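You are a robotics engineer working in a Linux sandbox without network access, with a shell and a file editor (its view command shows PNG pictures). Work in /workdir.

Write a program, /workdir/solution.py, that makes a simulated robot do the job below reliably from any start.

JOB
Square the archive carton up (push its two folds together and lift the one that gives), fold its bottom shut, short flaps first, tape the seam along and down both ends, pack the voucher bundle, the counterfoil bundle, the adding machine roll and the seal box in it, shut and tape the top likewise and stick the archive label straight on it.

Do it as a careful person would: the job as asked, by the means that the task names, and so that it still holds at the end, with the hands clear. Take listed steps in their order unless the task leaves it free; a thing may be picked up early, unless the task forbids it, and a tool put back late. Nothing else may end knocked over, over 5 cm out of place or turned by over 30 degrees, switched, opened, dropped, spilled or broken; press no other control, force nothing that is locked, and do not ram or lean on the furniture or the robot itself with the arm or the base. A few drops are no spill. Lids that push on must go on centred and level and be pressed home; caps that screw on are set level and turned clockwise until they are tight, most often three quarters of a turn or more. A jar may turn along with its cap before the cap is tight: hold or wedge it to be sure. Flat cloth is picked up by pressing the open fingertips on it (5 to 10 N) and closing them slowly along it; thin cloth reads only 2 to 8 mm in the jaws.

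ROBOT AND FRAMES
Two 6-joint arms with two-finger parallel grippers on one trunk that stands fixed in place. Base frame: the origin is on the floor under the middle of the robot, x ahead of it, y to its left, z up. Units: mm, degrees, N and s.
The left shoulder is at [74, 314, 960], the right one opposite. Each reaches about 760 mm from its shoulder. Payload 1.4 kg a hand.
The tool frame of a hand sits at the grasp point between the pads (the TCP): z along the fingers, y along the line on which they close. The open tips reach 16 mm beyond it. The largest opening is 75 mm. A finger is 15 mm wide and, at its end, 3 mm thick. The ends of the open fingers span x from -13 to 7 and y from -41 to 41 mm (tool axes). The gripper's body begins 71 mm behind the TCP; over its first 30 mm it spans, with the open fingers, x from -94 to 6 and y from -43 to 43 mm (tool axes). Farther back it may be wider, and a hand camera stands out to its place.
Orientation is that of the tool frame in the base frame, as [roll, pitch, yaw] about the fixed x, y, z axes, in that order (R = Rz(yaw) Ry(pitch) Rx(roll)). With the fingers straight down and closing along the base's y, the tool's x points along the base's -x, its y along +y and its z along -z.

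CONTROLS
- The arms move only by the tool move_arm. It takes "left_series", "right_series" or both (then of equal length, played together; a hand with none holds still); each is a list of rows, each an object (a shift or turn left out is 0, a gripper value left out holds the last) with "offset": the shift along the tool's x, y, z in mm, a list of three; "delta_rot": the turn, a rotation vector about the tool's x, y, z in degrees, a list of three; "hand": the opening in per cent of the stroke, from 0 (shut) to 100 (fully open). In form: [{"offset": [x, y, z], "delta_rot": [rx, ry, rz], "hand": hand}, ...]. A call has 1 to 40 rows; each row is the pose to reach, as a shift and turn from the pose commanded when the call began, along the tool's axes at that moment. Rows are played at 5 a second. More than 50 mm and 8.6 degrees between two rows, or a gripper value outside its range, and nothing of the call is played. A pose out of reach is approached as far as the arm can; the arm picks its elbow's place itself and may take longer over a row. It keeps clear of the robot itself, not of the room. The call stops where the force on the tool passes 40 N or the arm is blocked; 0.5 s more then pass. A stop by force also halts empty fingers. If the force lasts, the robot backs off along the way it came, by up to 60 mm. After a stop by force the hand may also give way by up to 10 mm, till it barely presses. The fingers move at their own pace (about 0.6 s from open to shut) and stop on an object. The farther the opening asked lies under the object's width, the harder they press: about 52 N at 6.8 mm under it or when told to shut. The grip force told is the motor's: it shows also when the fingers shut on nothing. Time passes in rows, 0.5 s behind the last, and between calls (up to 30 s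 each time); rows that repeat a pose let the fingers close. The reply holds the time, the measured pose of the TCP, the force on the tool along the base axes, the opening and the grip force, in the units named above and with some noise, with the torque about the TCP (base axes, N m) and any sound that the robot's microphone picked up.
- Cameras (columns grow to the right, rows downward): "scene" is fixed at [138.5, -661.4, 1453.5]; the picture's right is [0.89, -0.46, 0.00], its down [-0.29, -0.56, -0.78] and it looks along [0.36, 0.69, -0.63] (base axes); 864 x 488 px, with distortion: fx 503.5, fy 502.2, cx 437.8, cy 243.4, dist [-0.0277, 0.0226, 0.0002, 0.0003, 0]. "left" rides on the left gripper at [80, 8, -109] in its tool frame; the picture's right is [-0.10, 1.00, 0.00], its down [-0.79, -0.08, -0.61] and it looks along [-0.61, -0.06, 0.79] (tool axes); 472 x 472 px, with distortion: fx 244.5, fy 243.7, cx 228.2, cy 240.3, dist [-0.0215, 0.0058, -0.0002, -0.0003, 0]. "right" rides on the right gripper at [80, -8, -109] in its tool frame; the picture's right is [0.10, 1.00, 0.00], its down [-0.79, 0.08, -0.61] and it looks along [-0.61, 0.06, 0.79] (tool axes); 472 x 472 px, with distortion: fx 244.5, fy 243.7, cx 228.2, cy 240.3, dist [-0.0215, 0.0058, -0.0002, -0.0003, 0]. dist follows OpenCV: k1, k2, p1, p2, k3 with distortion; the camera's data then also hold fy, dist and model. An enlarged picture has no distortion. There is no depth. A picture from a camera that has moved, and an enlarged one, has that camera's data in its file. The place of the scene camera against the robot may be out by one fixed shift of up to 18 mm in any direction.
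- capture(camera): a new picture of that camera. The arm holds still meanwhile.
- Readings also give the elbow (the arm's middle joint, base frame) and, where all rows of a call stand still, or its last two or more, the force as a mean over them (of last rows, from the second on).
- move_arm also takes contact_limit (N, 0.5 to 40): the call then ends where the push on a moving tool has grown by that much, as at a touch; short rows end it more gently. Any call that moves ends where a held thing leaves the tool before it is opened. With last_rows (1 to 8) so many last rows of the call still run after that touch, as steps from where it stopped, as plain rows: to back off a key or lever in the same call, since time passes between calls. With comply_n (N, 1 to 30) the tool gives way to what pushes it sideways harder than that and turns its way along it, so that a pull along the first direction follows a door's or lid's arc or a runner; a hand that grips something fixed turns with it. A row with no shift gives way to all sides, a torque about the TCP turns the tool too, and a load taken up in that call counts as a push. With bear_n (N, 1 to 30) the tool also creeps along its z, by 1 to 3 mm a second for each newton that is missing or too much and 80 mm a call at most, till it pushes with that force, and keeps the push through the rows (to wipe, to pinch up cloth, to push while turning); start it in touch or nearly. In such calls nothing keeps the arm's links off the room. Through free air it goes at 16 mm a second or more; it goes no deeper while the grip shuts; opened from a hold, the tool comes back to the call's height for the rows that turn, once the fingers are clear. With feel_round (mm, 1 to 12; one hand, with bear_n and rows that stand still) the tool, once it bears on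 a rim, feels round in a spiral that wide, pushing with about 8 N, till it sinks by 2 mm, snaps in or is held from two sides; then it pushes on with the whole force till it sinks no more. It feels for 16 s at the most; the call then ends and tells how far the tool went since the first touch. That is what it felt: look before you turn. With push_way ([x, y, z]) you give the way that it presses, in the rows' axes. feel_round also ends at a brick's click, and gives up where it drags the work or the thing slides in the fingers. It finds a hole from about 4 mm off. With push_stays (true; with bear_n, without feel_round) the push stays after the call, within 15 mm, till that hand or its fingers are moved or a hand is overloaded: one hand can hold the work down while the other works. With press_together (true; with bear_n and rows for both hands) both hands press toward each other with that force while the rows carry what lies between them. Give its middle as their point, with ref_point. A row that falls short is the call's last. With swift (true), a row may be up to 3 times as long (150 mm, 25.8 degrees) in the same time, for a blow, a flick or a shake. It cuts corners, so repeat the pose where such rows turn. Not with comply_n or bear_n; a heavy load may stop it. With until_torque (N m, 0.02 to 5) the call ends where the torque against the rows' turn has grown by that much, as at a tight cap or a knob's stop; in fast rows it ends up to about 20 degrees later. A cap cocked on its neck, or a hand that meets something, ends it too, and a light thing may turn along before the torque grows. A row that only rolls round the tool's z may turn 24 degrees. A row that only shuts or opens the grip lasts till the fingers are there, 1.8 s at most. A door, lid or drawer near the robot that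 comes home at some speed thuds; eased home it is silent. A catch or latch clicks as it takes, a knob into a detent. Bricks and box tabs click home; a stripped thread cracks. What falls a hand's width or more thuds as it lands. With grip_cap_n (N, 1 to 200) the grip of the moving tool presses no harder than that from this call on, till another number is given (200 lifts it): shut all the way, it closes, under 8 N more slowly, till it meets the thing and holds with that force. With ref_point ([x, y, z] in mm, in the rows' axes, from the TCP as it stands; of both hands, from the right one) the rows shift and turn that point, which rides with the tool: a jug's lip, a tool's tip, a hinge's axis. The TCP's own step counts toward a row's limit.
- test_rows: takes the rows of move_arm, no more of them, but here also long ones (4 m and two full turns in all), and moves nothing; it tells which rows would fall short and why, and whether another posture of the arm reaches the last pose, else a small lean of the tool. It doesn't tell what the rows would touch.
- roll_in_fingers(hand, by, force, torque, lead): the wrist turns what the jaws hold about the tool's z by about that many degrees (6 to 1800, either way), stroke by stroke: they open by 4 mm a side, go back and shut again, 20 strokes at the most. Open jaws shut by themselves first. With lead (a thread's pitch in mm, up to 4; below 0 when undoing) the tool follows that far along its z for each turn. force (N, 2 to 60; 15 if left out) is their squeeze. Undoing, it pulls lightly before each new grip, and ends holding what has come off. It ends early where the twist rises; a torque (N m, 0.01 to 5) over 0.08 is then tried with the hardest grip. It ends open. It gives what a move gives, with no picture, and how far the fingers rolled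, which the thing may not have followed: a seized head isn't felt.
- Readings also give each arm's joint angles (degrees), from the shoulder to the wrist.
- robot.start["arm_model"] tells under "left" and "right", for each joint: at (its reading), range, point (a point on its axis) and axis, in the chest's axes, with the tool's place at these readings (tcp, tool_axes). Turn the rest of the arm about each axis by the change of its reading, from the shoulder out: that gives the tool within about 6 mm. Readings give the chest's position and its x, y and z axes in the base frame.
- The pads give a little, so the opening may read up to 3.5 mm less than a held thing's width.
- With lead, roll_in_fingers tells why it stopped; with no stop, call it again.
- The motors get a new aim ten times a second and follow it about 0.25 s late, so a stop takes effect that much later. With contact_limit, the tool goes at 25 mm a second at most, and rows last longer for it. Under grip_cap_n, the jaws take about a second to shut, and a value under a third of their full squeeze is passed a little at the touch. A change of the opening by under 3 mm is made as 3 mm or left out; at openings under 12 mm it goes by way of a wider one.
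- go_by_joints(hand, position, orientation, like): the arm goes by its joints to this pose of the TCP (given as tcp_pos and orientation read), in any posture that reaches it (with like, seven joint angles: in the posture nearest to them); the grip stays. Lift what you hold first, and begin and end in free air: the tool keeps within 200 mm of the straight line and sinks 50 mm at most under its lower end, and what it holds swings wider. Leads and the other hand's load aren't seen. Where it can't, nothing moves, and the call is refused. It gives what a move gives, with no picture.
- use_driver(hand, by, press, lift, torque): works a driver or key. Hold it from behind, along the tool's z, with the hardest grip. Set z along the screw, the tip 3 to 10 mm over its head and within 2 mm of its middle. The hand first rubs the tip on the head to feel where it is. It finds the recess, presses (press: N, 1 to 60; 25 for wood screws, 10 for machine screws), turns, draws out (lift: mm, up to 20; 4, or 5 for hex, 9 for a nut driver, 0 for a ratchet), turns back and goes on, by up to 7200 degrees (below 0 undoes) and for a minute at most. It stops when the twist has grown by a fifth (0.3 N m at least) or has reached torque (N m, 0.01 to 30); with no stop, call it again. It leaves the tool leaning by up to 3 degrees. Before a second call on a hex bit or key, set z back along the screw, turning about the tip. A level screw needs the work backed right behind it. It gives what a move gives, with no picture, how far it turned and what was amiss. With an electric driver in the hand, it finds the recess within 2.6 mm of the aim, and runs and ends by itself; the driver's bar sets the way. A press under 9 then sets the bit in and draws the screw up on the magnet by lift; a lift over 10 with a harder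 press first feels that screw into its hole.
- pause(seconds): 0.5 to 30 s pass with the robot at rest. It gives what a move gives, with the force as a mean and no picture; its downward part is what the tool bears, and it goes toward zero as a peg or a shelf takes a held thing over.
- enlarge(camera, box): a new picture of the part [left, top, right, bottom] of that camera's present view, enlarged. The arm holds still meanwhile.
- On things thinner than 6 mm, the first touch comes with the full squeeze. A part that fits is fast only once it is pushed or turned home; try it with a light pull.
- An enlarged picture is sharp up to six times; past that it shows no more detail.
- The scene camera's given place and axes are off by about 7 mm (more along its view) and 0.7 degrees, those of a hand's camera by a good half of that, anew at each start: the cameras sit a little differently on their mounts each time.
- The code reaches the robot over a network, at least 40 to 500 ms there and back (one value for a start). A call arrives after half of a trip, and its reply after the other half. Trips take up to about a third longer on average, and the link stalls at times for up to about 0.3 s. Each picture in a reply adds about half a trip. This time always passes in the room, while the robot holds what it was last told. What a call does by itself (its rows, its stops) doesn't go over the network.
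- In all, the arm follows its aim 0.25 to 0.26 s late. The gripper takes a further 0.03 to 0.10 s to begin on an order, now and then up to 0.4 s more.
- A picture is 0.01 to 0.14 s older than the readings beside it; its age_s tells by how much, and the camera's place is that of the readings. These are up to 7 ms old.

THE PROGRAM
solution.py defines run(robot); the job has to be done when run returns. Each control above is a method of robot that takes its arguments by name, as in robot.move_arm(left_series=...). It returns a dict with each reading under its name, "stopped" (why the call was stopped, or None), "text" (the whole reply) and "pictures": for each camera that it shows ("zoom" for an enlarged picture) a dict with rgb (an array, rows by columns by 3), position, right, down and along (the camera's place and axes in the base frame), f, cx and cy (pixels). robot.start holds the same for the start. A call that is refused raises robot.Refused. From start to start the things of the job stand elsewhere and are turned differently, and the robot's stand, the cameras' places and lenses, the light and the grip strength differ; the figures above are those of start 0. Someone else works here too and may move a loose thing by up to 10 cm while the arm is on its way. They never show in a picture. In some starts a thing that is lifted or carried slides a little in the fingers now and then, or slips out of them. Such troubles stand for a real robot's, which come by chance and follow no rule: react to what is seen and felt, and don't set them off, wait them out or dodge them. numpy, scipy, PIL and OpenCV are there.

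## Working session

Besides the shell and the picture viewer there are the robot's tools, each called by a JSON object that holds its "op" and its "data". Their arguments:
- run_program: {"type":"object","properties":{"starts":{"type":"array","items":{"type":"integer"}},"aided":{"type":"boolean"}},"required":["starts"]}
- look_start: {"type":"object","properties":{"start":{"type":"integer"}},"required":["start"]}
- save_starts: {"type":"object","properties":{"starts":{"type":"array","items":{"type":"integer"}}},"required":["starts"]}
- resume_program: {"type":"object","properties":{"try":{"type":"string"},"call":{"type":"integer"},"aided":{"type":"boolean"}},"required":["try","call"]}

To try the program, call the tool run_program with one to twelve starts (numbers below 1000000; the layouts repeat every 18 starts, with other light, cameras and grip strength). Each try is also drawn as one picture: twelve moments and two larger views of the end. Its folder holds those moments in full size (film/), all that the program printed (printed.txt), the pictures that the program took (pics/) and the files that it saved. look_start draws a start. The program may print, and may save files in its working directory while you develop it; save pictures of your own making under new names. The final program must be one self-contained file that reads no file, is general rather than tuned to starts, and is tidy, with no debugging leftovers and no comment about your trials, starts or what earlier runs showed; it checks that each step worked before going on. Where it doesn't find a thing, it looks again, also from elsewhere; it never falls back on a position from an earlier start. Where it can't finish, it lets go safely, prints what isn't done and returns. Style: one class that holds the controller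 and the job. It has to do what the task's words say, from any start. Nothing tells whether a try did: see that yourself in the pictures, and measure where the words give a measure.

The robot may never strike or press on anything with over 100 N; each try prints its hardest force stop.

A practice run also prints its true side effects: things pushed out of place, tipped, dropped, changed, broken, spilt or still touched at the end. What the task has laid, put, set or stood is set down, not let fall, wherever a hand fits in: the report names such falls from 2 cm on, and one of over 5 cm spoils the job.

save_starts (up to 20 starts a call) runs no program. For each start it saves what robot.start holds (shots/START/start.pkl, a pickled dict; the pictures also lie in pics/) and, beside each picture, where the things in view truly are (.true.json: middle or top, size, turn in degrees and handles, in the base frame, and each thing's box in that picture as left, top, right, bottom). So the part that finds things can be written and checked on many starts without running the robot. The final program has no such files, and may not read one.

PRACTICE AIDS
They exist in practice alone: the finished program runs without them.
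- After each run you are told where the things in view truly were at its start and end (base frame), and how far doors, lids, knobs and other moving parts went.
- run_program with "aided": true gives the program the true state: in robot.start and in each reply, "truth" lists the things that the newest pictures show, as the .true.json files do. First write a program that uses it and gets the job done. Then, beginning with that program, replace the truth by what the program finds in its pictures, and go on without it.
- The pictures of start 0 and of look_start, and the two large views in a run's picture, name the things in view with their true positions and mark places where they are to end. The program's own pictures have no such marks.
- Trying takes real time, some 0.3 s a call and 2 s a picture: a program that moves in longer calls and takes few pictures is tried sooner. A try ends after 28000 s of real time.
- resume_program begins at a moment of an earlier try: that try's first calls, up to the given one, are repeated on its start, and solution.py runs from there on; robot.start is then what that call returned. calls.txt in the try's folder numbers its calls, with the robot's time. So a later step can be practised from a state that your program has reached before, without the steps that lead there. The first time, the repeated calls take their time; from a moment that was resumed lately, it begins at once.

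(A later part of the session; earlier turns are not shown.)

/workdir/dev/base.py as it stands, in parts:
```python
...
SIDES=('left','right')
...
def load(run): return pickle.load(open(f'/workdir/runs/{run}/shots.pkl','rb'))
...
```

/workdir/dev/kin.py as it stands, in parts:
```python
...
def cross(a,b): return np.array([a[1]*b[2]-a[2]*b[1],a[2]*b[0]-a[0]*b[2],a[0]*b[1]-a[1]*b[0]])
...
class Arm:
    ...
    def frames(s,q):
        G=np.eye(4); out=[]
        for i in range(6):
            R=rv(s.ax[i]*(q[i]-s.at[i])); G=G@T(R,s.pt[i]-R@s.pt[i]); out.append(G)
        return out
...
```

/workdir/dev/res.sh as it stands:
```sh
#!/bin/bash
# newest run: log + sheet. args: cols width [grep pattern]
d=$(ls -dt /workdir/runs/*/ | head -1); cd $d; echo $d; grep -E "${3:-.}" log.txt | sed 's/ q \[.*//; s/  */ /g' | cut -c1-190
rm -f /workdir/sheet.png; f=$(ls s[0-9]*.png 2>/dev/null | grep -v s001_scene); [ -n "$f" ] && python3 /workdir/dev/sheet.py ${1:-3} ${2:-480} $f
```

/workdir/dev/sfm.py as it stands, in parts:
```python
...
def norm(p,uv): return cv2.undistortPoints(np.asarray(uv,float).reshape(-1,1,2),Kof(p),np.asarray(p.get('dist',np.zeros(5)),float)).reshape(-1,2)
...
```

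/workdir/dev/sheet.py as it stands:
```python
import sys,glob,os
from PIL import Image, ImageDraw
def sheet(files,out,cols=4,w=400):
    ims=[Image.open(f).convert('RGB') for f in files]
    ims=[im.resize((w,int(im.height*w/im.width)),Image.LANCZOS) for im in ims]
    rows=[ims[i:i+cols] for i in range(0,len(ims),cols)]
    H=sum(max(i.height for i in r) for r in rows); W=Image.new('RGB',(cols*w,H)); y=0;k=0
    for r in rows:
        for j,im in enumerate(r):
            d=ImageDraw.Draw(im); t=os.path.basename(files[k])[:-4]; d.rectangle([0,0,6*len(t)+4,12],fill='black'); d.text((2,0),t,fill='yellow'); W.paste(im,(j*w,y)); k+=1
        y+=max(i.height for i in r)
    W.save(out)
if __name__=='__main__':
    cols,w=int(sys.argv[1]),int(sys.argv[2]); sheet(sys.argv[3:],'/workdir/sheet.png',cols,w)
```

```bash
/workdir/dev/res.sh
```

```text
/workdir/runs/011_start16/
[3 t=6] l p [480.1 115.7 784.7] lag [-0.9 1. -0.6] 0.3 F [-0.2 -0.4 0.3] op 0.0
[3 t=6] r p [ 479.2 -284. 788.1] lag [ 1.3 -0.6 -2.7] 0.2 F [ 0.3 -0.2 1. ] op 0.0
[5 t=10] 20 l p [480.6 106.6 766.6] lag [-1.4 -9.8 -4.6] 1.5 F [-1.6 3.3 2.8] op 0.0
[5 t=10] 20 r p [ 480. -269.4 768.4] lag [ 0.4 4.8 -1. ] 0.5 F [-1.9 -1.4 0.1] op 0.0
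[5 t=10] carton [480.0, -5.0, 752.0] -90.0 0 5 backB=0 backT=0 backW=178 frontB=0 leftB=0 leftT=0 leftW=2 rightB=0
[6 t=11] 30 l p [480.4 105.6 766.8] lag [ -1.2 -18.9 -4.7] 3.3 F [-2.3 5. 3.5] op 0.0
[6 t=11] 30 r p [ 479.7 -268.1 768.6] lag [ 0.8 13.5 -1.2] 2.3 F [-1. -2.8 -0.2] op 0.0
[6 t=11] carton [480.0, -5.0, 752.0] -90.0 0 6 backB=0 backT=0 backW=178 frontB=0 leftB=0 leftT=0 leftW=2 rightB=0
[7 t=13] 10 r p [ 478.6 -267.5 788.3] lag [ 1.5 14.5 3.3] 3.3 F [ 2.7 -1.3 -1.6] op 0.0
[7 t=13] carton [480.0, -5.0, 757.0] -90.0 3 7 backB=0 backT=0? backW=178 frontB=0 frontT=0 leftB=0 leftT=0 leftW=2 rightB=0
[8 t=15] 20 r p [ 477.9 -265. 811. ] lag [ 1.8 18.3 4. ] 4.3 F [-0.9 -2.7 -0.8] op 0.0
[9 t=15] carton [480.0, -5.0, 764.0] -90.0 7 9 backB=0 backT=0? backW=178 frontB=0 frontT=0 leftB=0 leftT=0 leftW=2 rightB=0
[10 t=18] 35 r p [ 479.7 -258.6 844.2] lag [-0.4 29.1 2.9] 6.0 F [ 0.3 -5.3 1. ] op 0.0
[10 t=18] carton [480.0, -4.0, 774.0] -90.0 12 10 backB=0 backT=0 backW=178 frontB=0 frontT=0 leftB=0 leftT=0 leftW=2 rightB=0
[11 t=20] 50 r p [ 484.8 -249.7 873. ] lag [-6. 46.1 0.6] 9.3 F [ 0.4 -8.8 0.7] op 0.0
[12 t=20] carton [482.0, -2.0, 783.0] -89.0 17 12 backB=0 backT=0 backW=178 frontB=0 frontT=0 leftB=0 leftT=0 leftW=2 rightB=0
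[13 t=23] 70 r p [ 501.9 -232.4 909. ] lag [-23.8 73.8 -11.3] 16.1 F [ 1.2 -14.2 4.8] op 0.0
[13 t=23] carton [488.0, 2.0, 794.0] -86.0 23 13 backB=0 backT=0 backW=178 frontB=0 frontT=0 leftB=0 leftT=0 leftW=2 rightB=0
[14 t=26] 90 r p [ 537.8 -200.1 952.4] lag [-60.4 93.5 -46.5] 24.4 F [ 1.9 -17.3 9.5] op 0.0
[15 t=26] carton [501.0, 11.0, 809.0] -78.0 31 15 backB=0 backT=0? backW=178 frontB=0 frontT=0 leftB=0 leftT=0 leftW=2 rightB=0 rightT=0
[16 t=30] move_arm STOP ['stopped in row 10 (right hand): the arm was blocked (hand on something outside); the commanded pose is now the measured one']
[16 t=30] 110 r p [ 592. -120.8 1027.4] lag [0. 0. 0.] 0.0 F [-1.6 -0.5 -1.2] op 0.0
[17 t=30] carton [497.0, -35.0, 752.0] -87.0 0 17 backB=0? backT=0 backW=178? frontB=1 frontT=0 leftB=0 leftT=0 leftW=2 rightB=0? rightT=1?
[18 t=36] 100 carton [497.0, -35.0, 752.0] -87.0 0 18 backB=0 backT=0? backW=178 frontB=1 frontT=0 leftB=0 leftT=0 leftW=2 rightB=0 rightT=1?
[19 t=38] 80 carton [497.0, -35.0, 752.0] -87.0 0 19 backB=0 backT=0? backW=178 frontB=1 frontT=0 leftB=0 leftT=0 leftW=2 rightB=0 rightT=1?
[20 t=40] 60 carton [497.0, -35.0, 752.0] -87.0 0 20 backB=0 backT=0? backW=178 frontB=1 frontT=0 leftB=0 leftT=0 leftW=2 rightB=0 rightT=1?
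[21 t=42] 40 carton [497.0, -35.0, 752.0] -87.0 0 21 backB=0 backT=0 backW=178 frontB=1 frontT=0? leftB=0 leftT=0 leftW=2 rightB=0 rightT=1?
[23 t=43] carton [497.0, -35.0, 752.0] -87.0 0 23 backB=0 backT=0? backW=178? frontB=1 frontT=0 leftB=0 leftT=0 leftW=2 rightB=0 rightT=1?
[24 t=55] carton [497.0, -35.0, 752.0] -87.0 0 24 backB=0 backT=0? backW=178? frontB=1 frontT=0 leftB=0 leftT=0 leftW=2 rightB=0 rightT=1?
[24 t=55] END
```

View /workdir/sheet.png

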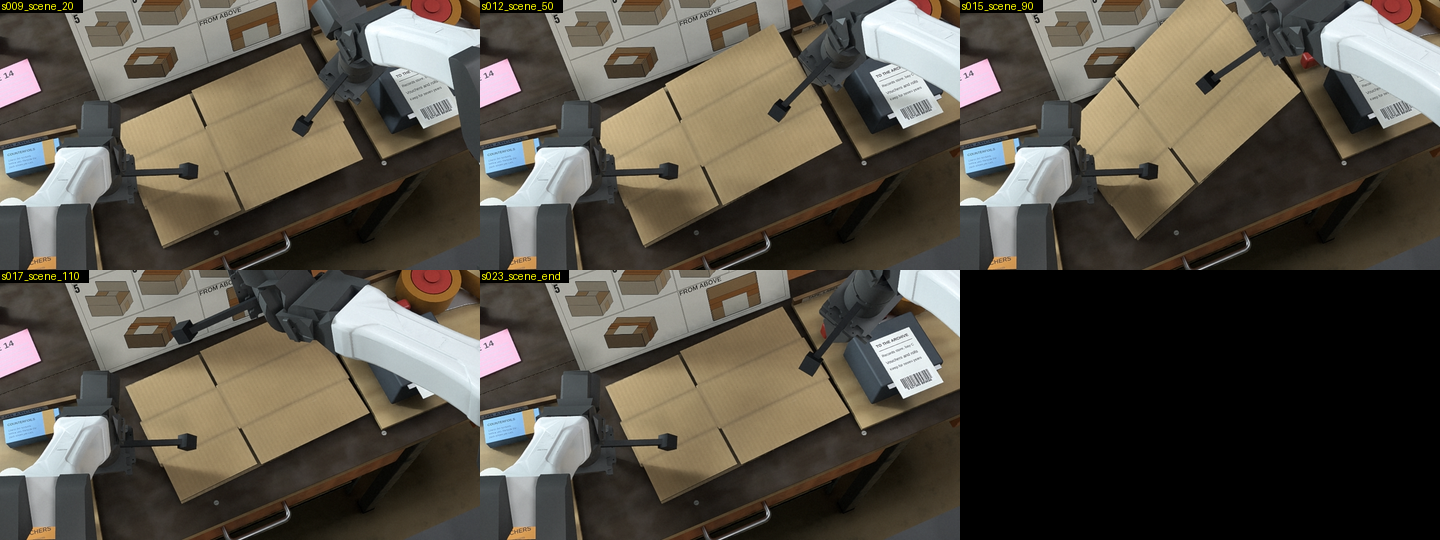

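```bash
cd /workdir; ls; wc -l dev/*.py solution.py
```

```text
all_scenes.png
dev
pics
runs
sheet.png
shots
solution.py
start0
   33 dev/ba.py
   50 dev/ba2.py
  155 dev/base.py
   32 dev/cal.py
   18 dev/cal2.py
   37 dev/cal3.py
    8 dev/dry.py
   56 dev/kin.py
   49 dev/sfm.py
   14 dev/sheet.py
   75 dev/vis.py
   27 solution.py
  554 total
```

```bash
cd /workdir; cat dev/kin.py dev/base.py; cat solution.py; cat dev/res.sh dev/dry.py
```

```text
import numpy as np, cv2
from scipy.spatial.transform import Rotation as Rot
def rpy(o): return Rot.from_euler('xyz',o,degrees=True).as_matrix()
def rv(v): return cv2.Rodrigues(np.radians(np.asarray(v,float)))[0]
def logr(R):
    v=np.array([R[2,1]-R[1,2],R[0,2]-R[2,0],R[1,0]-R[0,1]])/2; s=np.linalg.norm(v); c=(np.trace(R)-1)/2
    if c<-0.99: return np.degrees(Rot.from_matrix(R).as_rotvec())
    return np.degrees(v*(np.arctan2(s,c)/s if s>1e-12 else 1))
def T(R,p):
    M=np.eye(4); M[:3,:3]=R; M[:3,3]=p; return M
def inv(M):
    R=M[:3,:3].T; return T(R,-R@M[:3,3])
def cross(a,b): return np.array([a[1]*b[2]-a[2]*b[1],a[2]*b[0]-a[0]*b[2],a[0]*b[1]-a[1]*b[0]])
def small(v): return T(rv(v[:3]),v[3:])
FLEX=np.array([0,.06,.08,.3,.6,0])
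class Arm:
    def __init__(s,start,side):
        m=start['arm_model'][side]; k=[0,1,3,4,5,6]
        C=np.array(start['chest position'])
        s.at=np.array(m['at'])[k]; s.rng=np.array(m['range'])[k]
        s.pt=np.array(m['point'])[k]+C; s.ax=np.array(m['axis'])[k]; s.ax/=np.linalg.norm(s.ax,axis=1)[:,None]
        R=np.array(m['tool_axes']).T; u,_,vt=np.linalg.svd(R)
        s.M=T(u@vt,np.array(m['tcp'])+C); s.off=np.zeros(6); s.mount=np.eye(4); s.base=np.zeros(3)
    def frames(s,q):
        G=np.eye(4); out=[]
        for i in range(6):
            R=rv(s.ax[i]*(q[i]-s.at[i])); G=G@T(R,s.pt[i]-R@s.pt[i]); out.append(G)
        return out
    def fk(s,q): return s.frames(q)[-1]@s.M
    def tau(a,q):
        G=a.frames(q); P=lambda i,p:G[i][:3,:3]@p+G[i][:3,3]
        ms=[(1,(a.pt[1]+a.pt[2])/2,1.5),(2,(a.pt[2]+a.pt[3])/2,1.0),(3,(a.pt[3]+a.pt[4])/2,.45),(4,a.pt[5],.4),(5,a.pt[5]+a.M[:3,2]*50,.7)]
        t=np.zeros(6); mom=np.zeros(3); mass=0
        for l,p,m in ms[::-1]:
            mom=mom+m*P(l,p); mass+=m
            t[l]=cross((mom-mass*P(l,a.pt[l]))/1000,[0,0,-9.81])@(G[l][:3,:3]@a.ax[l])
        return t
    def bend(s,q): return s.off+FLEX*s.tau(q)
    def true(s,q,read): return T(np.eye(3),s.base)@s.fk(q+s.bend(q))@inv(s.fk(q))@read
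    def ik(arm,M,q0=None,it=40):
        """motor angles for the true pose M"""
        q=np.array([0,30,70,60,90,0.] if q0 is None else q0,float); P=M[:3,3]-arm.base
        for k in range(it):
            if k<2 or k%3==0: b=arm.bend(q)
            G=arm.frames(q+b); F=G[-1]@arm.M
            e=np.r_[P-F[:3,3],np.radians(logr(M[:3,:3]@F[:3,:3].T))*200]
            if np.linalg.norm(e)<0.05: break
            J=np.zeros((6,6))
            for i in range(6):
                a=G[i][:3,:3]@arm.ax[i]; p=G[i][:3,:3]@arm.pt[i]+G[i][:3,3]
                J[:3,i]=cross(a,F[:3,3]-p); J[3:,i]=a*200
            dq=np.degrees(np.linalg.solve(J.T@J+4*np.eye(6),J.T@e)); dq*=min(1,25/np.abs(dq).max())
            q=np.clip(q+dq,arm.rng[:,0],arm.rng[:,1])
        return q,np.linalg.norm(e)
    def fkt(s,q): return T(np.eye(3),s.base)@s.fk(q+s.bend(q))
    def margin(s,q): return min((q-s.rng[:,0]).min(),(s.rng[:,1]-q).min())
import numpy as np, pickle, os, sys, time, copy
from kin import *
from vis import *
np.set_printoptions(suppress=True,linewidth=170,precision=1)
SIDES=('left','right')
V=lambda *a: np.array(a,float)
def pose(p,z=(0,0,-1),x=(-1,0,0)):
    z=unit(z); x=np.asarray(x,float); x=unit(x-z*(x@z)); return T(np.c_[x,np.cross(z,x),z],np.asarray(p,float))
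def tip(p,z=(0,0,-1),x=(-1,0,0),at=(0,0,16)):
    M=pose(p,z,x); M[:3,3]-=M[:3,:3]@np.array(at,float); return M
def shift(M,d):
    M=M.copy(); M[:3,3]+=d; return M
def local(M,d): return shift(M,M[:3,:3]@np.array(d,float))
def at(M,p): return np.asarray(p,float)@M[:3,:3].T+M[:3,3]
def turn(M,v,about=None):
    c=M[:3,3] if about is None else np.asarray(about,float); R=rv(np.asarray(v,float))
    return T(R,c-R@c)@M
def blend(A,B,t):
    return T(A[:3,:3]@rv(logr(A[:3,:3].T@B[:3,:3])*t),A[:3,3]*(1-t)+B[:3,3]*t)
def gap(A,B):
    return np.linalg.norm(A[:3,3]-B[:3,3]),np.linalg.norm(logr(A[:3,:3].T@B[:3,:3]))
def load(run): return pickle.load(open(f'/workdir/runs/{run}/shots.pkl','rb'))
class Ctl:
    def __init__(s,robot,resume=None,cal=16):
        s.robot=robot; s.n=0; s.logf=open('log.txt','w'); s.truth={}; s.shots=[]
        if resume:
            d=pickle.load(open(f'/workdir/runs/{resume[0]}/state.pkl','rb'))
            s.__dict__.update(d[resume[1]]); s.hist={k:v for k,v in d.items() if k<=resume[1]}
            s.take(robot.start)
        else:
            s.hist={}
            s.arm={h:Arm(robot.start,h) for h in SIDES}; s.scene=np.eye(4)
            if cal is not None:
                C=pickle.load(open(f'/workdir/dev/cal_{cal}.pkl','rb')); s.scene=C['scene']
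                for h in SIDES: s.arm[h].__dict__.update(C[h])
            s.read={}; s.q={}; s.force={}; s.open={}; s.torque={}; s.pos={}; s.squeeze={}; s.aim={}; s.goal={}; s.qg={}
            s.take(robot.start)
            for h in SIDES: s.sync(h)
    def sync(s,h): s.qg[h]=s.arm[h].ik(s.pos[h],s.q[h])[0]; s.aim[h]=s.arm[h].fk(s.qg[h]); s.goal[h]=s.pos[h].copy()
    def log(s,*a):
        print(f'[{s.n} t={s.t:.0f}]',*a,file=s.logf,flush=True)
    def save(s):
        s.hist[s.n]=copy.deepcopy({k:v for k,v in s.__dict__.items() if k not in('robot','logf','hist','shots')})
    def close(s):
        s.save(); pickle.dump(s.hist,open('state.pkl','wb')); pickle.dump(s.shots,open('shots.pkl','wb')); s.log('END')
    def take(s,r):
        for h in SIDES:
            if h+'_tcp_pos' in r:
                s.read[h]=T(rpy(r[h+'_orientation']),r[h+'_tcp_pos']); s.q[h]=np.array(r[h+'_joint angles'])[[0,1,3,4,5,6]]
                s.force[h]=np.array(r.get(h+'_mean force',r[h+'_wrist_force'])); s.open[h]=r[h+'_opening']; s.torque[h]=np.array(r[h+'_wrist_torque']); s.squeeze[h]=r[h+'_finger_force']
                s.pos[h]=s.arm[h].true(s.q[h],s.read[h])
        s.t=r.get('time',getattr(s,'t',0))
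        for t in r.get('truth',[]): s.truth[t['name'].replace('archive carton ','')]=dict(t,n=s.n)
    def call(s,name,**kw):
        s.save()
        r=getattr(s.robot,name)(**kw); s.n+=1; s.take(r)
        extra=[l for l in r['text'].split('\n') if not l.startswith(('left_','right_','time','chest','left joints','right joints','taken')) and 'times; it has' not in l and not l.startswith('stops so far')]
        if r['stopped'] or extra: s.log(name,'STOP' if r['stopped'] else '',extra or r['stopped'])
        return r
    def status(s,tag='',hs=SIDES):
        for h in ([hs] if isinstance(hs,str) else hs):
            s.log(tag,h[0],'p',s.pos[h][:3,3],'lag',s.goal[h][:3,3]-s.pos[h][:3,3],round(gap(s.goal[h],s.pos[h])[1],1),'F',s.force[h],'op',s.open[h],'q',s.q[h].round().astype(int))
    def shot(s,cam,box=None,tag=''):
        r=s.call('capture',camera=cam) if box is None else s.call('enlarge',camera=cam,box=[int(b) for b in box])
        p=dict(r['pictures'][cam if box is None else 'zoom']); p.update(cam=cam,n=s.n,tag=tag,read=copy.deepcopy(s.read),pos=copy.deepcopy(s.pos),q=copy.deepcopy(s.q),truth=r.get('truth'),open=dict(s.open))
        p['C']=camT(p)@s.scene if cam=='scene' else s.arm[cam].true(s.q[cam],camT(p))@s.arm[cam].mount
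        s.shots.append(p)
        from PIL import Image
        Image.fromarray(p['rgb']).save(f's{s.n:03d}_{cam}{"_"+tag if tag else ""}.png')
        return p
    def zoom(s,X,r,tag=''):
        p=dict(s.scenecam()); u=proj(p,X)[0]; k=p['f']*r/np.linalg.norm(p['C'][:3,3]-X)
        return s.shot('scene',[max(0,u[0]-k),max(0,u[1]-k*.7),min(864,u[0]+k),min(488,u[1]+k*.7)],tag)
    def scenecam(s):
        if not hasattr(s,'sc'): s.sc={k:v for k,v in s.shot('scene').items() if k!='rgb'}
        return s.sc
    def move(s,left=None,right=None,speed=200,spin=40,hand=None,hold=0,**kw):
        """left/right: a true pose or list of waypoints (same count for both)"""
        way={h:(list(w) if isinstance(w,list) else [w]) for h,w in zip(SIDES,(left,right)) if w is not None}
        n=max(len(w) for w in way.values())
        for w in way.values(): w+= [w[-1]]*(n-len(w))
        rows={h:[] for h in way}; last={h:s.goal[h] for h in way}
        for i in range(n):
            k=max(1,int(np.ceil(max(max(gap(last[h],way[h][i])[0]/min(speed/5,46),gap(last[h],way[h][i])[1]/min(spin/5,8)) for h in way)-1e-6)))
            for h in way:
                rows[h]+=[blend(last[h],way[h][i],(j+1)/k) for j in range(k)]; last[h]=way[h][i]
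        for h in way: rows[h]+=[last[h]]*hold
        qs={}
        for h in way:
            q=s.qg[h]; qs[h]=[]; worst=0
            for M in rows[h]:
                q,e=s.arm[h].ik(M,q); qs[h].append(q); worst=max(worst,e)
            if worst>2: raise RuntimeError(f'out of reach {h} {worst:.1f} {q.round()}')
        N=len(rows[h]); parts=int(np.ceil(N/40)); step=int(np.ceil(N/parts))
        for a in range(0,N,step):
            arg={}
            for h in way:
                I=inv(s.aim[h]); ser=[]
                for q in qs[h][a:a+step]:
                    D=I@s.arm[h].fk(q); row={'offset':D[:3,3].round(3).tolist(),'delta_rot':logr(D[:3,:3]).round(4).tolist()}
                    if hand and h in hand: row['hand']=float(hand[h])
                    ser.append(row)
                arg[h+'_series']=ser
            r=s.call('move_arm',**arg,**kw)
            for h in way:
                if r['stopped']: s.sync(h)
                else: s.qg[h]=qs[h][a:a+step][-1]; s.aim[h]=s.arm[h].fk(s.qg[h]); s.goal[h]=s.arm[h].fkt(s.qg[h])
            if r['stopped']: break
        return r
    def jpath(s,h,M,n=6,frm=None):
        a=s.arm[h]; q0=s.qg[h] if frm is None else a.ik(frm,s.qg[h])[0]; q1,e=a.ik(M,q0)
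        if e>1: q1,e=a.ik(M)
        if e>1: raise RuntimeError(f'unreachable {h} {M[:3,3]} {e:.1f} {q1.round()}')
        return [a.fkt(q0+(q1-q0)*(i+1)/n) for i in range(n)]
    def go(s,left=None,right=None,**kw):
        return s.move(left=None if left is None else s.jpath('left',left),right=None if right is None else s.jpath('right',right),**kw)
    def settle(s,*hs):
        g={h:s.goal[h].copy() for h in hs}
        for h in hs: s.sync(h)
        s.move(**g)
    def grip(s,h,v,**kw):
        return s.call('move_arm',**{h+'_series':[{'hand':float(v)}]},**kw)
    def angles(s,tag=''):
        t=s.truth.get('archive carton',{})
        s.log(tag,'carton',t.get('centre'),t.get('yaw'),t.get('tilt'),t.get('n'),' '.join(k.replace(' flap','').replace(' bottom','B').replace(' top','T').replace(' wall','W')+'=%d'%v['now']+('' if v['n']==s.n else '?') for k,v in sorted(s.truth.items()) if 'now' in v and 'drawer' not in k))
    def look(s,X,cam,up,h):
        """tool pose which puts the hand camera at cam, with X in the upper middle of its picture"""
        z=unit(np.asarray(X,float)-cam); x=np.asarray(up,float); x=unit(x-z*(x@z))
        M=pose((0,0,0),z,x)@T(rv([0,14,0]),np.zeros(3)); M[:3,3]=cam-M[:3,:3]@V(80,0,-109); return M

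class Fake:
    """dry run: perfect arms, blank pictures"""
    def __init__(s,start=16,resume=None):
        s.start=pickle.load(open(f'/workdir/shots/{start}/start.pkl','rb')); s.pics=s.start['pictures']; s.arm={h:Arm(s.start,h) for h in SIDES}
        s.q={h:s.arm[h].at.copy() for h in SIDES}; s.op={h:75 for h in SIDES}; s.t=0
        if resume:
            d=pickle.load(open(f'/workdir/runs/{resume[0]}/state.pkl','rb'))[resume[1]]; s.q=dict(d['qg']); s.op=dict(d['open']); s.start=s.rep()
    def rep(s):
        r={'stopped':None,'text':'time','time':s.t,'pictures':{}}
        for h in SIDES:
            M=s.arm[h].fk(s.q[h]); q=s.q[h]
            r.update({h+'_tcp_pos':M[:3,3],h+'_orientation':Rot.from_matrix(M[:3,:3]).as_euler('xyz',degrees=True),h+'_joint angles':np.insert(q,2,0),h+'_wrist_force':[0,0,0],h+'_wrist_torque':[0,0,0],h+'_opening':s.op[h],h+'_finger_force':0})
        return r
    def move_arm(s,**kw):
        for h in SIDES:
            if h+'_series' in kw:
                a=s.arm[h]; M0=a.fk(s.q[h]); a.bend=lambda q:np.zeros(6)
                for row in kw[h+'_series']:
                    s.q[h]=a.ik(M0@T(rv(row.get('delta_rot',[0,0,0])),row.get('offset',[0,0,0])),s.q[h])[0]; s.op[h]=row.get('hand',s.op[h]/.75)*.75
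                n=len(kw[h+'_series'])
        s.t+=n/5+.8
        return s.rep()
    def pause(s,**k): return s.rep()
    def capture(s,camera): return {'stopped':None,'text':'taken','pictures':{camera:s.pics[camera]}}
    def enlarge(s,camera,box): return {'stopped':None,'text':'taken','pictures':{'zoom':s.pics[camera]}}
import sys
sys.path.insert(0,'/workdir/dev')
from base import *
def run(robot):
    c=Ctl(robot)
    try:
        c.scenecam()
        def R(p,t=15,o=.15): return turn(tip(p,(o,0,-1),(-.4,1,0),(7,0,14)),(-t,0,0),p)
        def L(p,t=0): return tip(p,(0.2,0,-1),(-.3,-1,0),(7,0,14))
        c.go(left=L((480,110,900)),right=R((480,-282,900)),hand={'left':0,'right':0})
        c.move(left=L((480,110,770)),right=R((480,-282,770))); c.status()
        c.move(left=L((480,110,748)),right=R((480,-282,750)))
        for d in (20,30):
            c.move(left=L((480,110-d,748)),right=R((480,-282+d,752)),speed=25,hold=3); c.status(d); c.angles()
        def arc(a): 
            t=a; a=np.radians(a); return R((480,-120+20-152*np.cos(a),752+152*np.sin(a)-12*np.sin(a)),15-min(t,60)/4,.15+t/400)
        last=0
        for a in (10,20,35,50,70,90,110):
            c.move(right=[arc(x) for x in np.linspace(last,a,6)[1:]],speed=40); last=a; c.status(a,'right')
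            if a in(20,50,90,110): c.zoom(V(480,-90,790),330,f'{a}')
            c.angles()
        for a in (100,80,60,40):
            c.move(right=[arc(x) for x in np.linspace(last,a,4)[1:]],speed=60); last=a; c.angles(a)
        c.move(right=shift(c.goal['right'],(-20,-30,100)))
        c.zoom(V(480,-90,790),330,'end'); c.angles()
        c.call('pause',seconds=10); c.angles()
    finally: c.close()
#!/bin/bash
# newest run: log + sheet. args: cols width [grep pattern]
d=$(ls -dt /workdir/runs/*/ | head -1); cd $d; echo $d; grep -E "${3:-.}" log.txt | sed 's/ q \[.*//; s/  */ /g' | cut -c1-190
rm -f /workdir/sheet.png; f=$(ls s[0-9]*.png 2>/dev/null | grep -v s001_scene); [ -n "$f" ] && python3 /workdir/dev/sheet.py ${1:-3} ${2:-480} $f
import sys,os,importlib.util
os.makedirs('/tmp/dry',exist_ok=True); os.chdir('/tmp/dry'); sys.path.insert(0,'/workdir/dev')
from base import *
sp=importlib.util.spec_from_file_location('sol','/workdir/solution.py'); m=importlib.util.module_from_spec(sp); sp.loader.exec_module(m)
try: m.run(Fake(16,getattr(m,'RES',None)))
finally:
    if len(sys.argv)>1: print(open('log.txt').read())
print('dry ok')
```

View /workdir/start0/pics/000_scene.png

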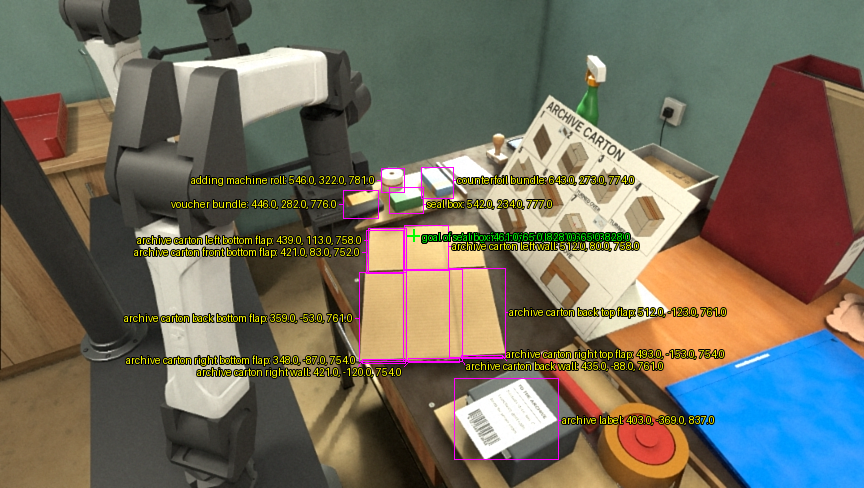

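```bash
cd /workdir; cat > /tmp/k.py <<'E'
import sys; sys.path.insert(0,'/workdir/dev')
from base import *
import glob
np.set_printoptions(precision=2)
rows=[]
for run in ['009','010','011']:
    f=glob.glob(f'/workdir/runs/{run}_*/state.pkl')
    if not f: continue
    d=pickle.load(open(f[0],'rb'))
    for n,s in d.items():
        for h in SIDES:
            a=s['arm'][h]; q=s['q'][h]; G=a.frames(q); F=G[-1]@a.M
            tau=np.zeros(6)
            for i in range(6):
                ax=G[i][:3,:3]@a.ax[i]; p=G[i][:3,:3]@a.pt[i]+G[i][:3,3]
                tau[i]=ax@(np.cross(F[:3,3]-p,s['force'][h])/1000+s['torque'][h])
            dq=s['qg'][h]-q
            rows.append(np.r_[tau,dq])
            if run=='011' and np.linalg.norm(s['force'][h])>4: print(n,h[0],s['force'][h],tau,dq)
R=np.array(rows)
for i in range(6):
    k=np.linalg.lstsq(np.c_[R[:,i],np.ones(len(R))],R[:,6+i],rcond=None)[0]
    print(i+1,k,'kp',57.3/k[0],'res',np.std(R[:,6+i]-R[:,i]*k[0]-k[1]))
E
python3 /tmp/k.py | tail -40; cat runs/011_start16/log.txt | sed 's/ q \[.*//' | cut -c1-170 | head -40
```

```text
4 l [-2.6  2.2  5.6] [-0.43 -1.83 -0.22  0.42  0.03 -0.08] [-0.01  0.34  0.34 -0.48  0.08 -0.21]
5 l [-1.55  3.29  2.76] [-1.09 -0.71  0.3   0.47  0.35 -0.06] [ 0.77  0.81 -0.04 -1.3  -1.25  0.43]
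6 l [-2.3   5.03  3.55] [-1.63 -0.75  0.68  0.82  0.56 -0.14] [ 1.22  1.02 -0.03 -2.44 -2.72  0.56]
7 l [-1.7  5.1  3.5] [-1.73 -0.89  0.43  0.64  0.57 -0.15] [ 1.22  1.02 -0.03 -2.44 -2.72  0.56]
8 l [-1.3  5.2  3.8] [-1.87 -1.08  0.24  0.55  0.66 -0.13] [ 1.22  1.02 -0.03 -2.44 -2.72  0.56]
9 l [-1.3  5.2  3.8] [-1.87 -1.08  0.24  0.55  0.66 -0.13] [ 1.22  1.02 -0.03 -2.44 -2.72  0.56]
10 l [-2.   4.8  4.1] [-1.6  -1.08  0.38  0.68  0.53 -0.12] [ 1.22  1.02 -0.03 -2.54 -2.82  0.56]
10 r [ 0.3 -5.3  1. ] [-2.25 -0.4  -0.21 -0.01  0.97 -0.05] [ 1.68 -0.35  0.11 -0.66 -5.43  0.45]
11 l [-1.6  4.8  3.5] [-1.71 -0.91  0.37  0.6   0.59 -0.08] [ 1.22  1.02  0.07 -2.54 -2.82  0.56]
11 r [ 0.4 -8.8  0.7] [-3.76 -0.23  0.    0.12  1.71 -0.13] [ 2.92  0.12  0.28 -0.64 -8.38  0.68]
12 l [-1.6  4.8  3.5] [-1.71 -0.91  0.37  0.6   0.59 -0.08] [ 1.22  1.02  0.07 -2.54 -2.82  0.56]
12 r [ 0.4 -8.8  0.7] [-3.76 -0.23  0.    0.12  1.71 -0.13] [ 2.92  0.12  0.28 -0.64 -8.38  0.68]
13 l [-1.7  4.9  5.2] [-1.71 -1.61  0.    0.57  0.47 -0.07] [ 1.22  1.02  0.07 -2.54 -2.92  0.46]
13 r [  1.2 -14.2   4.8] [-6.39 -1.97 -1.11 -0.02  2.67 -0.06] [  4.54   1.02   1.24  -0.24 -14.16   0.53]
14 l [-1.8  5.8  4.5] [-2.06 -1.25  0.33  0.69  0.61 -0.1 ] [ 1.22  1.02  0.07 -2.64 -3.02  0.46]
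14 r [  1.9 -17.3   9.5] [-8.5  -4.37 -2.67 -0.42  3.4   0.12] [  6.27   3.11   2.16   4.13 -19.13  -0.73]
15 l [-1.8  5.8  4.5] [-2.06 -1.25  0.33  0.69  0.61 -0.1 ] [ 1.22  1.02  0.07 -2.64 -3.02  0.46]
15 r [  1.9 -17.3   9.5] [-8.5  -4.37 -2.67 -0.42  3.4   0.12] [  6.27   3.11   2.16   4.13 -19.13  -0.73]
1 [-0.68  0.13] kp -84.06002603133787 res 0.4039379393021788
2 [-0.61  0.22] kp -94.53733682093961 res 0.5392400573941025
3 [-0.57  0.07] kp -101.02262268744218 res 0.4904111912377761
4 [-0.93 -0.51] kp -61.53296056134843 res 1.329031135260925
5 [-5.17 -0.18] kp -11.079503877003777 res 1.104555794549381
6 [-0.63  0.2 ] kp -90.64148324048058 res 0.49144466513768414
[3 t=6]  l p [480.1 115.7 784.7] lag [-0.9  1.  -0.6] 0.3 F [-0.2 -0.4  0.3] op 0.0
[3 t=6]  r p [ 479.2 -284.   788.1] lag [ 1.3 -0.6 -2.7] 0.2 F [ 0.3 -0.2  1. ] op 0.0
[5 t=10] 20 l p [480.6 106.6 766.6] lag [-1.4 -9.8 -4.6] 1.5 F [-1.6  3.3  2.8] op 0.0
[5 t=10] 20 r p [ 480.  -269.4  768.4] lag [ 0.4  4.8 -1. ] 0.5 F [-1.9 -1.4  0.1] op 0.0
[5 t=10]  carton [480.0, -5.0, 752.0] -90.0 0 5 backB=0 backT=0 backW=178 frontB=0 leftB=0 leftT=0 leftW=2 rightB=0
[6 t=11] 30 l p [480.4 105.6 766.8] lag [ -1.2 -18.9  -4.7] 3.3 F [-2.3  5.   3.5] op 0.0
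[6 t=11] 30 r p [ 479.7 -268.1  768.6] lag [ 0.8 13.5 -1.2] 2.3 F [-1.  -2.8 -0.2] op 0.0
[6 t=11]  carton [480.0, -5.0, 752.0] -90.0 0 6 backB=0 backT=0 backW=178 frontB=0 leftB=0 leftT=0 leftW=2 rightB=0
[7 t=13] 10 r p [ 478.6 -267.5  788.3] lag [ 1.5 14.5  3.3] 3.3 F [ 2.7 -1.3 -1.6] op 0.0
[7 t=13]  carton [480.0, -5.0, 757.0] -90.0 3 7 backB=0 backT=0? backW=178 frontB=0 frontT=0 leftB=0 leftT=0 leftW=2 rightB=0
[8 t=15] 20 r p [ 477.9 -265.   811. ] lag [ 1.8 18.3  4. ] 4.3 F [-0.9 -2.7 -0.8] op 0.0
[9 t=15]  carton [480.0, -5.0, 764.0] -90.0 7 9 backB=0 backT=0? backW=178 frontB=0 frontT=0 leftB=0 leftT=0 leftW=2 rightB=0
[10 t=18] 35 r p [ 479.7 -258.6  844.2] lag [-0.4 29.1  2.9] 6.0 F [ 0.3 -5.3  1. ] op 0.0
[10 t=18]  carton [480.0, -4.0, 774.0] -90.0 12 10 backB=0 backT=0 backW=178 frontB=0 frontT=0 leftB=0 leftT=0 leftW=2 rightB=0
[11 t=20] 50 r p [ 484.8 -249.7  873. ] lag [-6.  46.1  0.6] 9.3 F [ 0.4 -8.8  0.7] op 0.0
[12 t=20]  carton [482.0, -2.0, 783.0] -89.0 17 12 backB=0 backT=0 backW=178 frontB=0 frontT=0 leftB=0 leftT=0 leftW=2 rightB=0
[13 t=23] 70 r p [ 501.9 -232.4  909. ] lag [-23.8  73.8 -11.3] 16.1 F [  1.2 -14.2   4.8] op 0.0
[13 t=23]  carton [488.0, 2.0, 794.0] -86.0 23 13 backB=0 backT=0 backW=178 frontB=0 frontT=0 leftB=0 leftT=0 leftW=2 rightB=0
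[14 t=26] 90 r p [ 537.8 -200.1  952.4] lag [-60.4  93.5 -46.5] 24.4 F [  1.9 -17.3   9.5] op 0.0
[15 t=26]  carton [501.0, 11.0, 809.0] -78.0 31 15 backB=0 backT=0? backW=178 frontB=0 frontT=0 leftB=0 leftT=0 leftW=2 rightB=0 rightT=0
[16 t=30] move_arm STOP ['stopped in row 10 (right hand): the arm was blocked (hand on something outside); the commanded pose is now the measured one']
[16 t=30] 110 r p [ 592.  -120.8 1027.4] lag [0. 0. 0.] 0.0 F [-1.6 -0.5 -1.2] op 0.0
[17 t=30]  carton [497.0, -35.0, 752.0] -87.0 0 17 backB=0? backT=0 backW=178? frontB=1 frontT=0 leftB=0 leftT=0 leftW=2 rightB=0? rightT=1?
[18 t=36] 100 carton [497.0, -35.0, 752.0] -87.0 0 18 backB=0 backT=0? backW=178 frontB=1 frontT=0 leftB=0 leftT=0 leftW=2 rightB=0 rightT=1?
[19 t=38] 80 carton [497.0, -35.0, 752.0] -87.0 0 19 backB=0 backT=0? backW=178 frontB=1 frontT=0 leftB=0 leftT=0 leftW=2 rightB=0 rightT=1?
[20 t=40] 60 carton [497.0, -35.0, 752.0] -87.0 0 20 backB=0 backT=0? backW=178 frontB=1 frontT=0 leftB=0 leftT=0 leftW=2 rightB=0 rightT=1?
[21 t=42] 40 carton [497.0, -35.0, 752.0] -87.0 0 21 backB=0 backT=0 backW=178 frontB=1 frontT=0? leftB=0 leftT=0 leftW=2 rightB=0 rightT=1?
[23 t=43]  carton [497.0, -35.0, 752.0] -87.0 0 23 backB=0 backT=0? backW=178? frontB=1 frontT=0 leftB=0 leftT=0 leftW=2 rightB=0 rightT=1?
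[24 t=55]  carton [497.0, -35.0, 752.0] -87.0 0 24 backB=0 backT=0? backW=178? frontB=1 frontT=0 leftB=0 leftT=0 leftW=2 rightB=0 rightT=1?
[24 t=55] END
```

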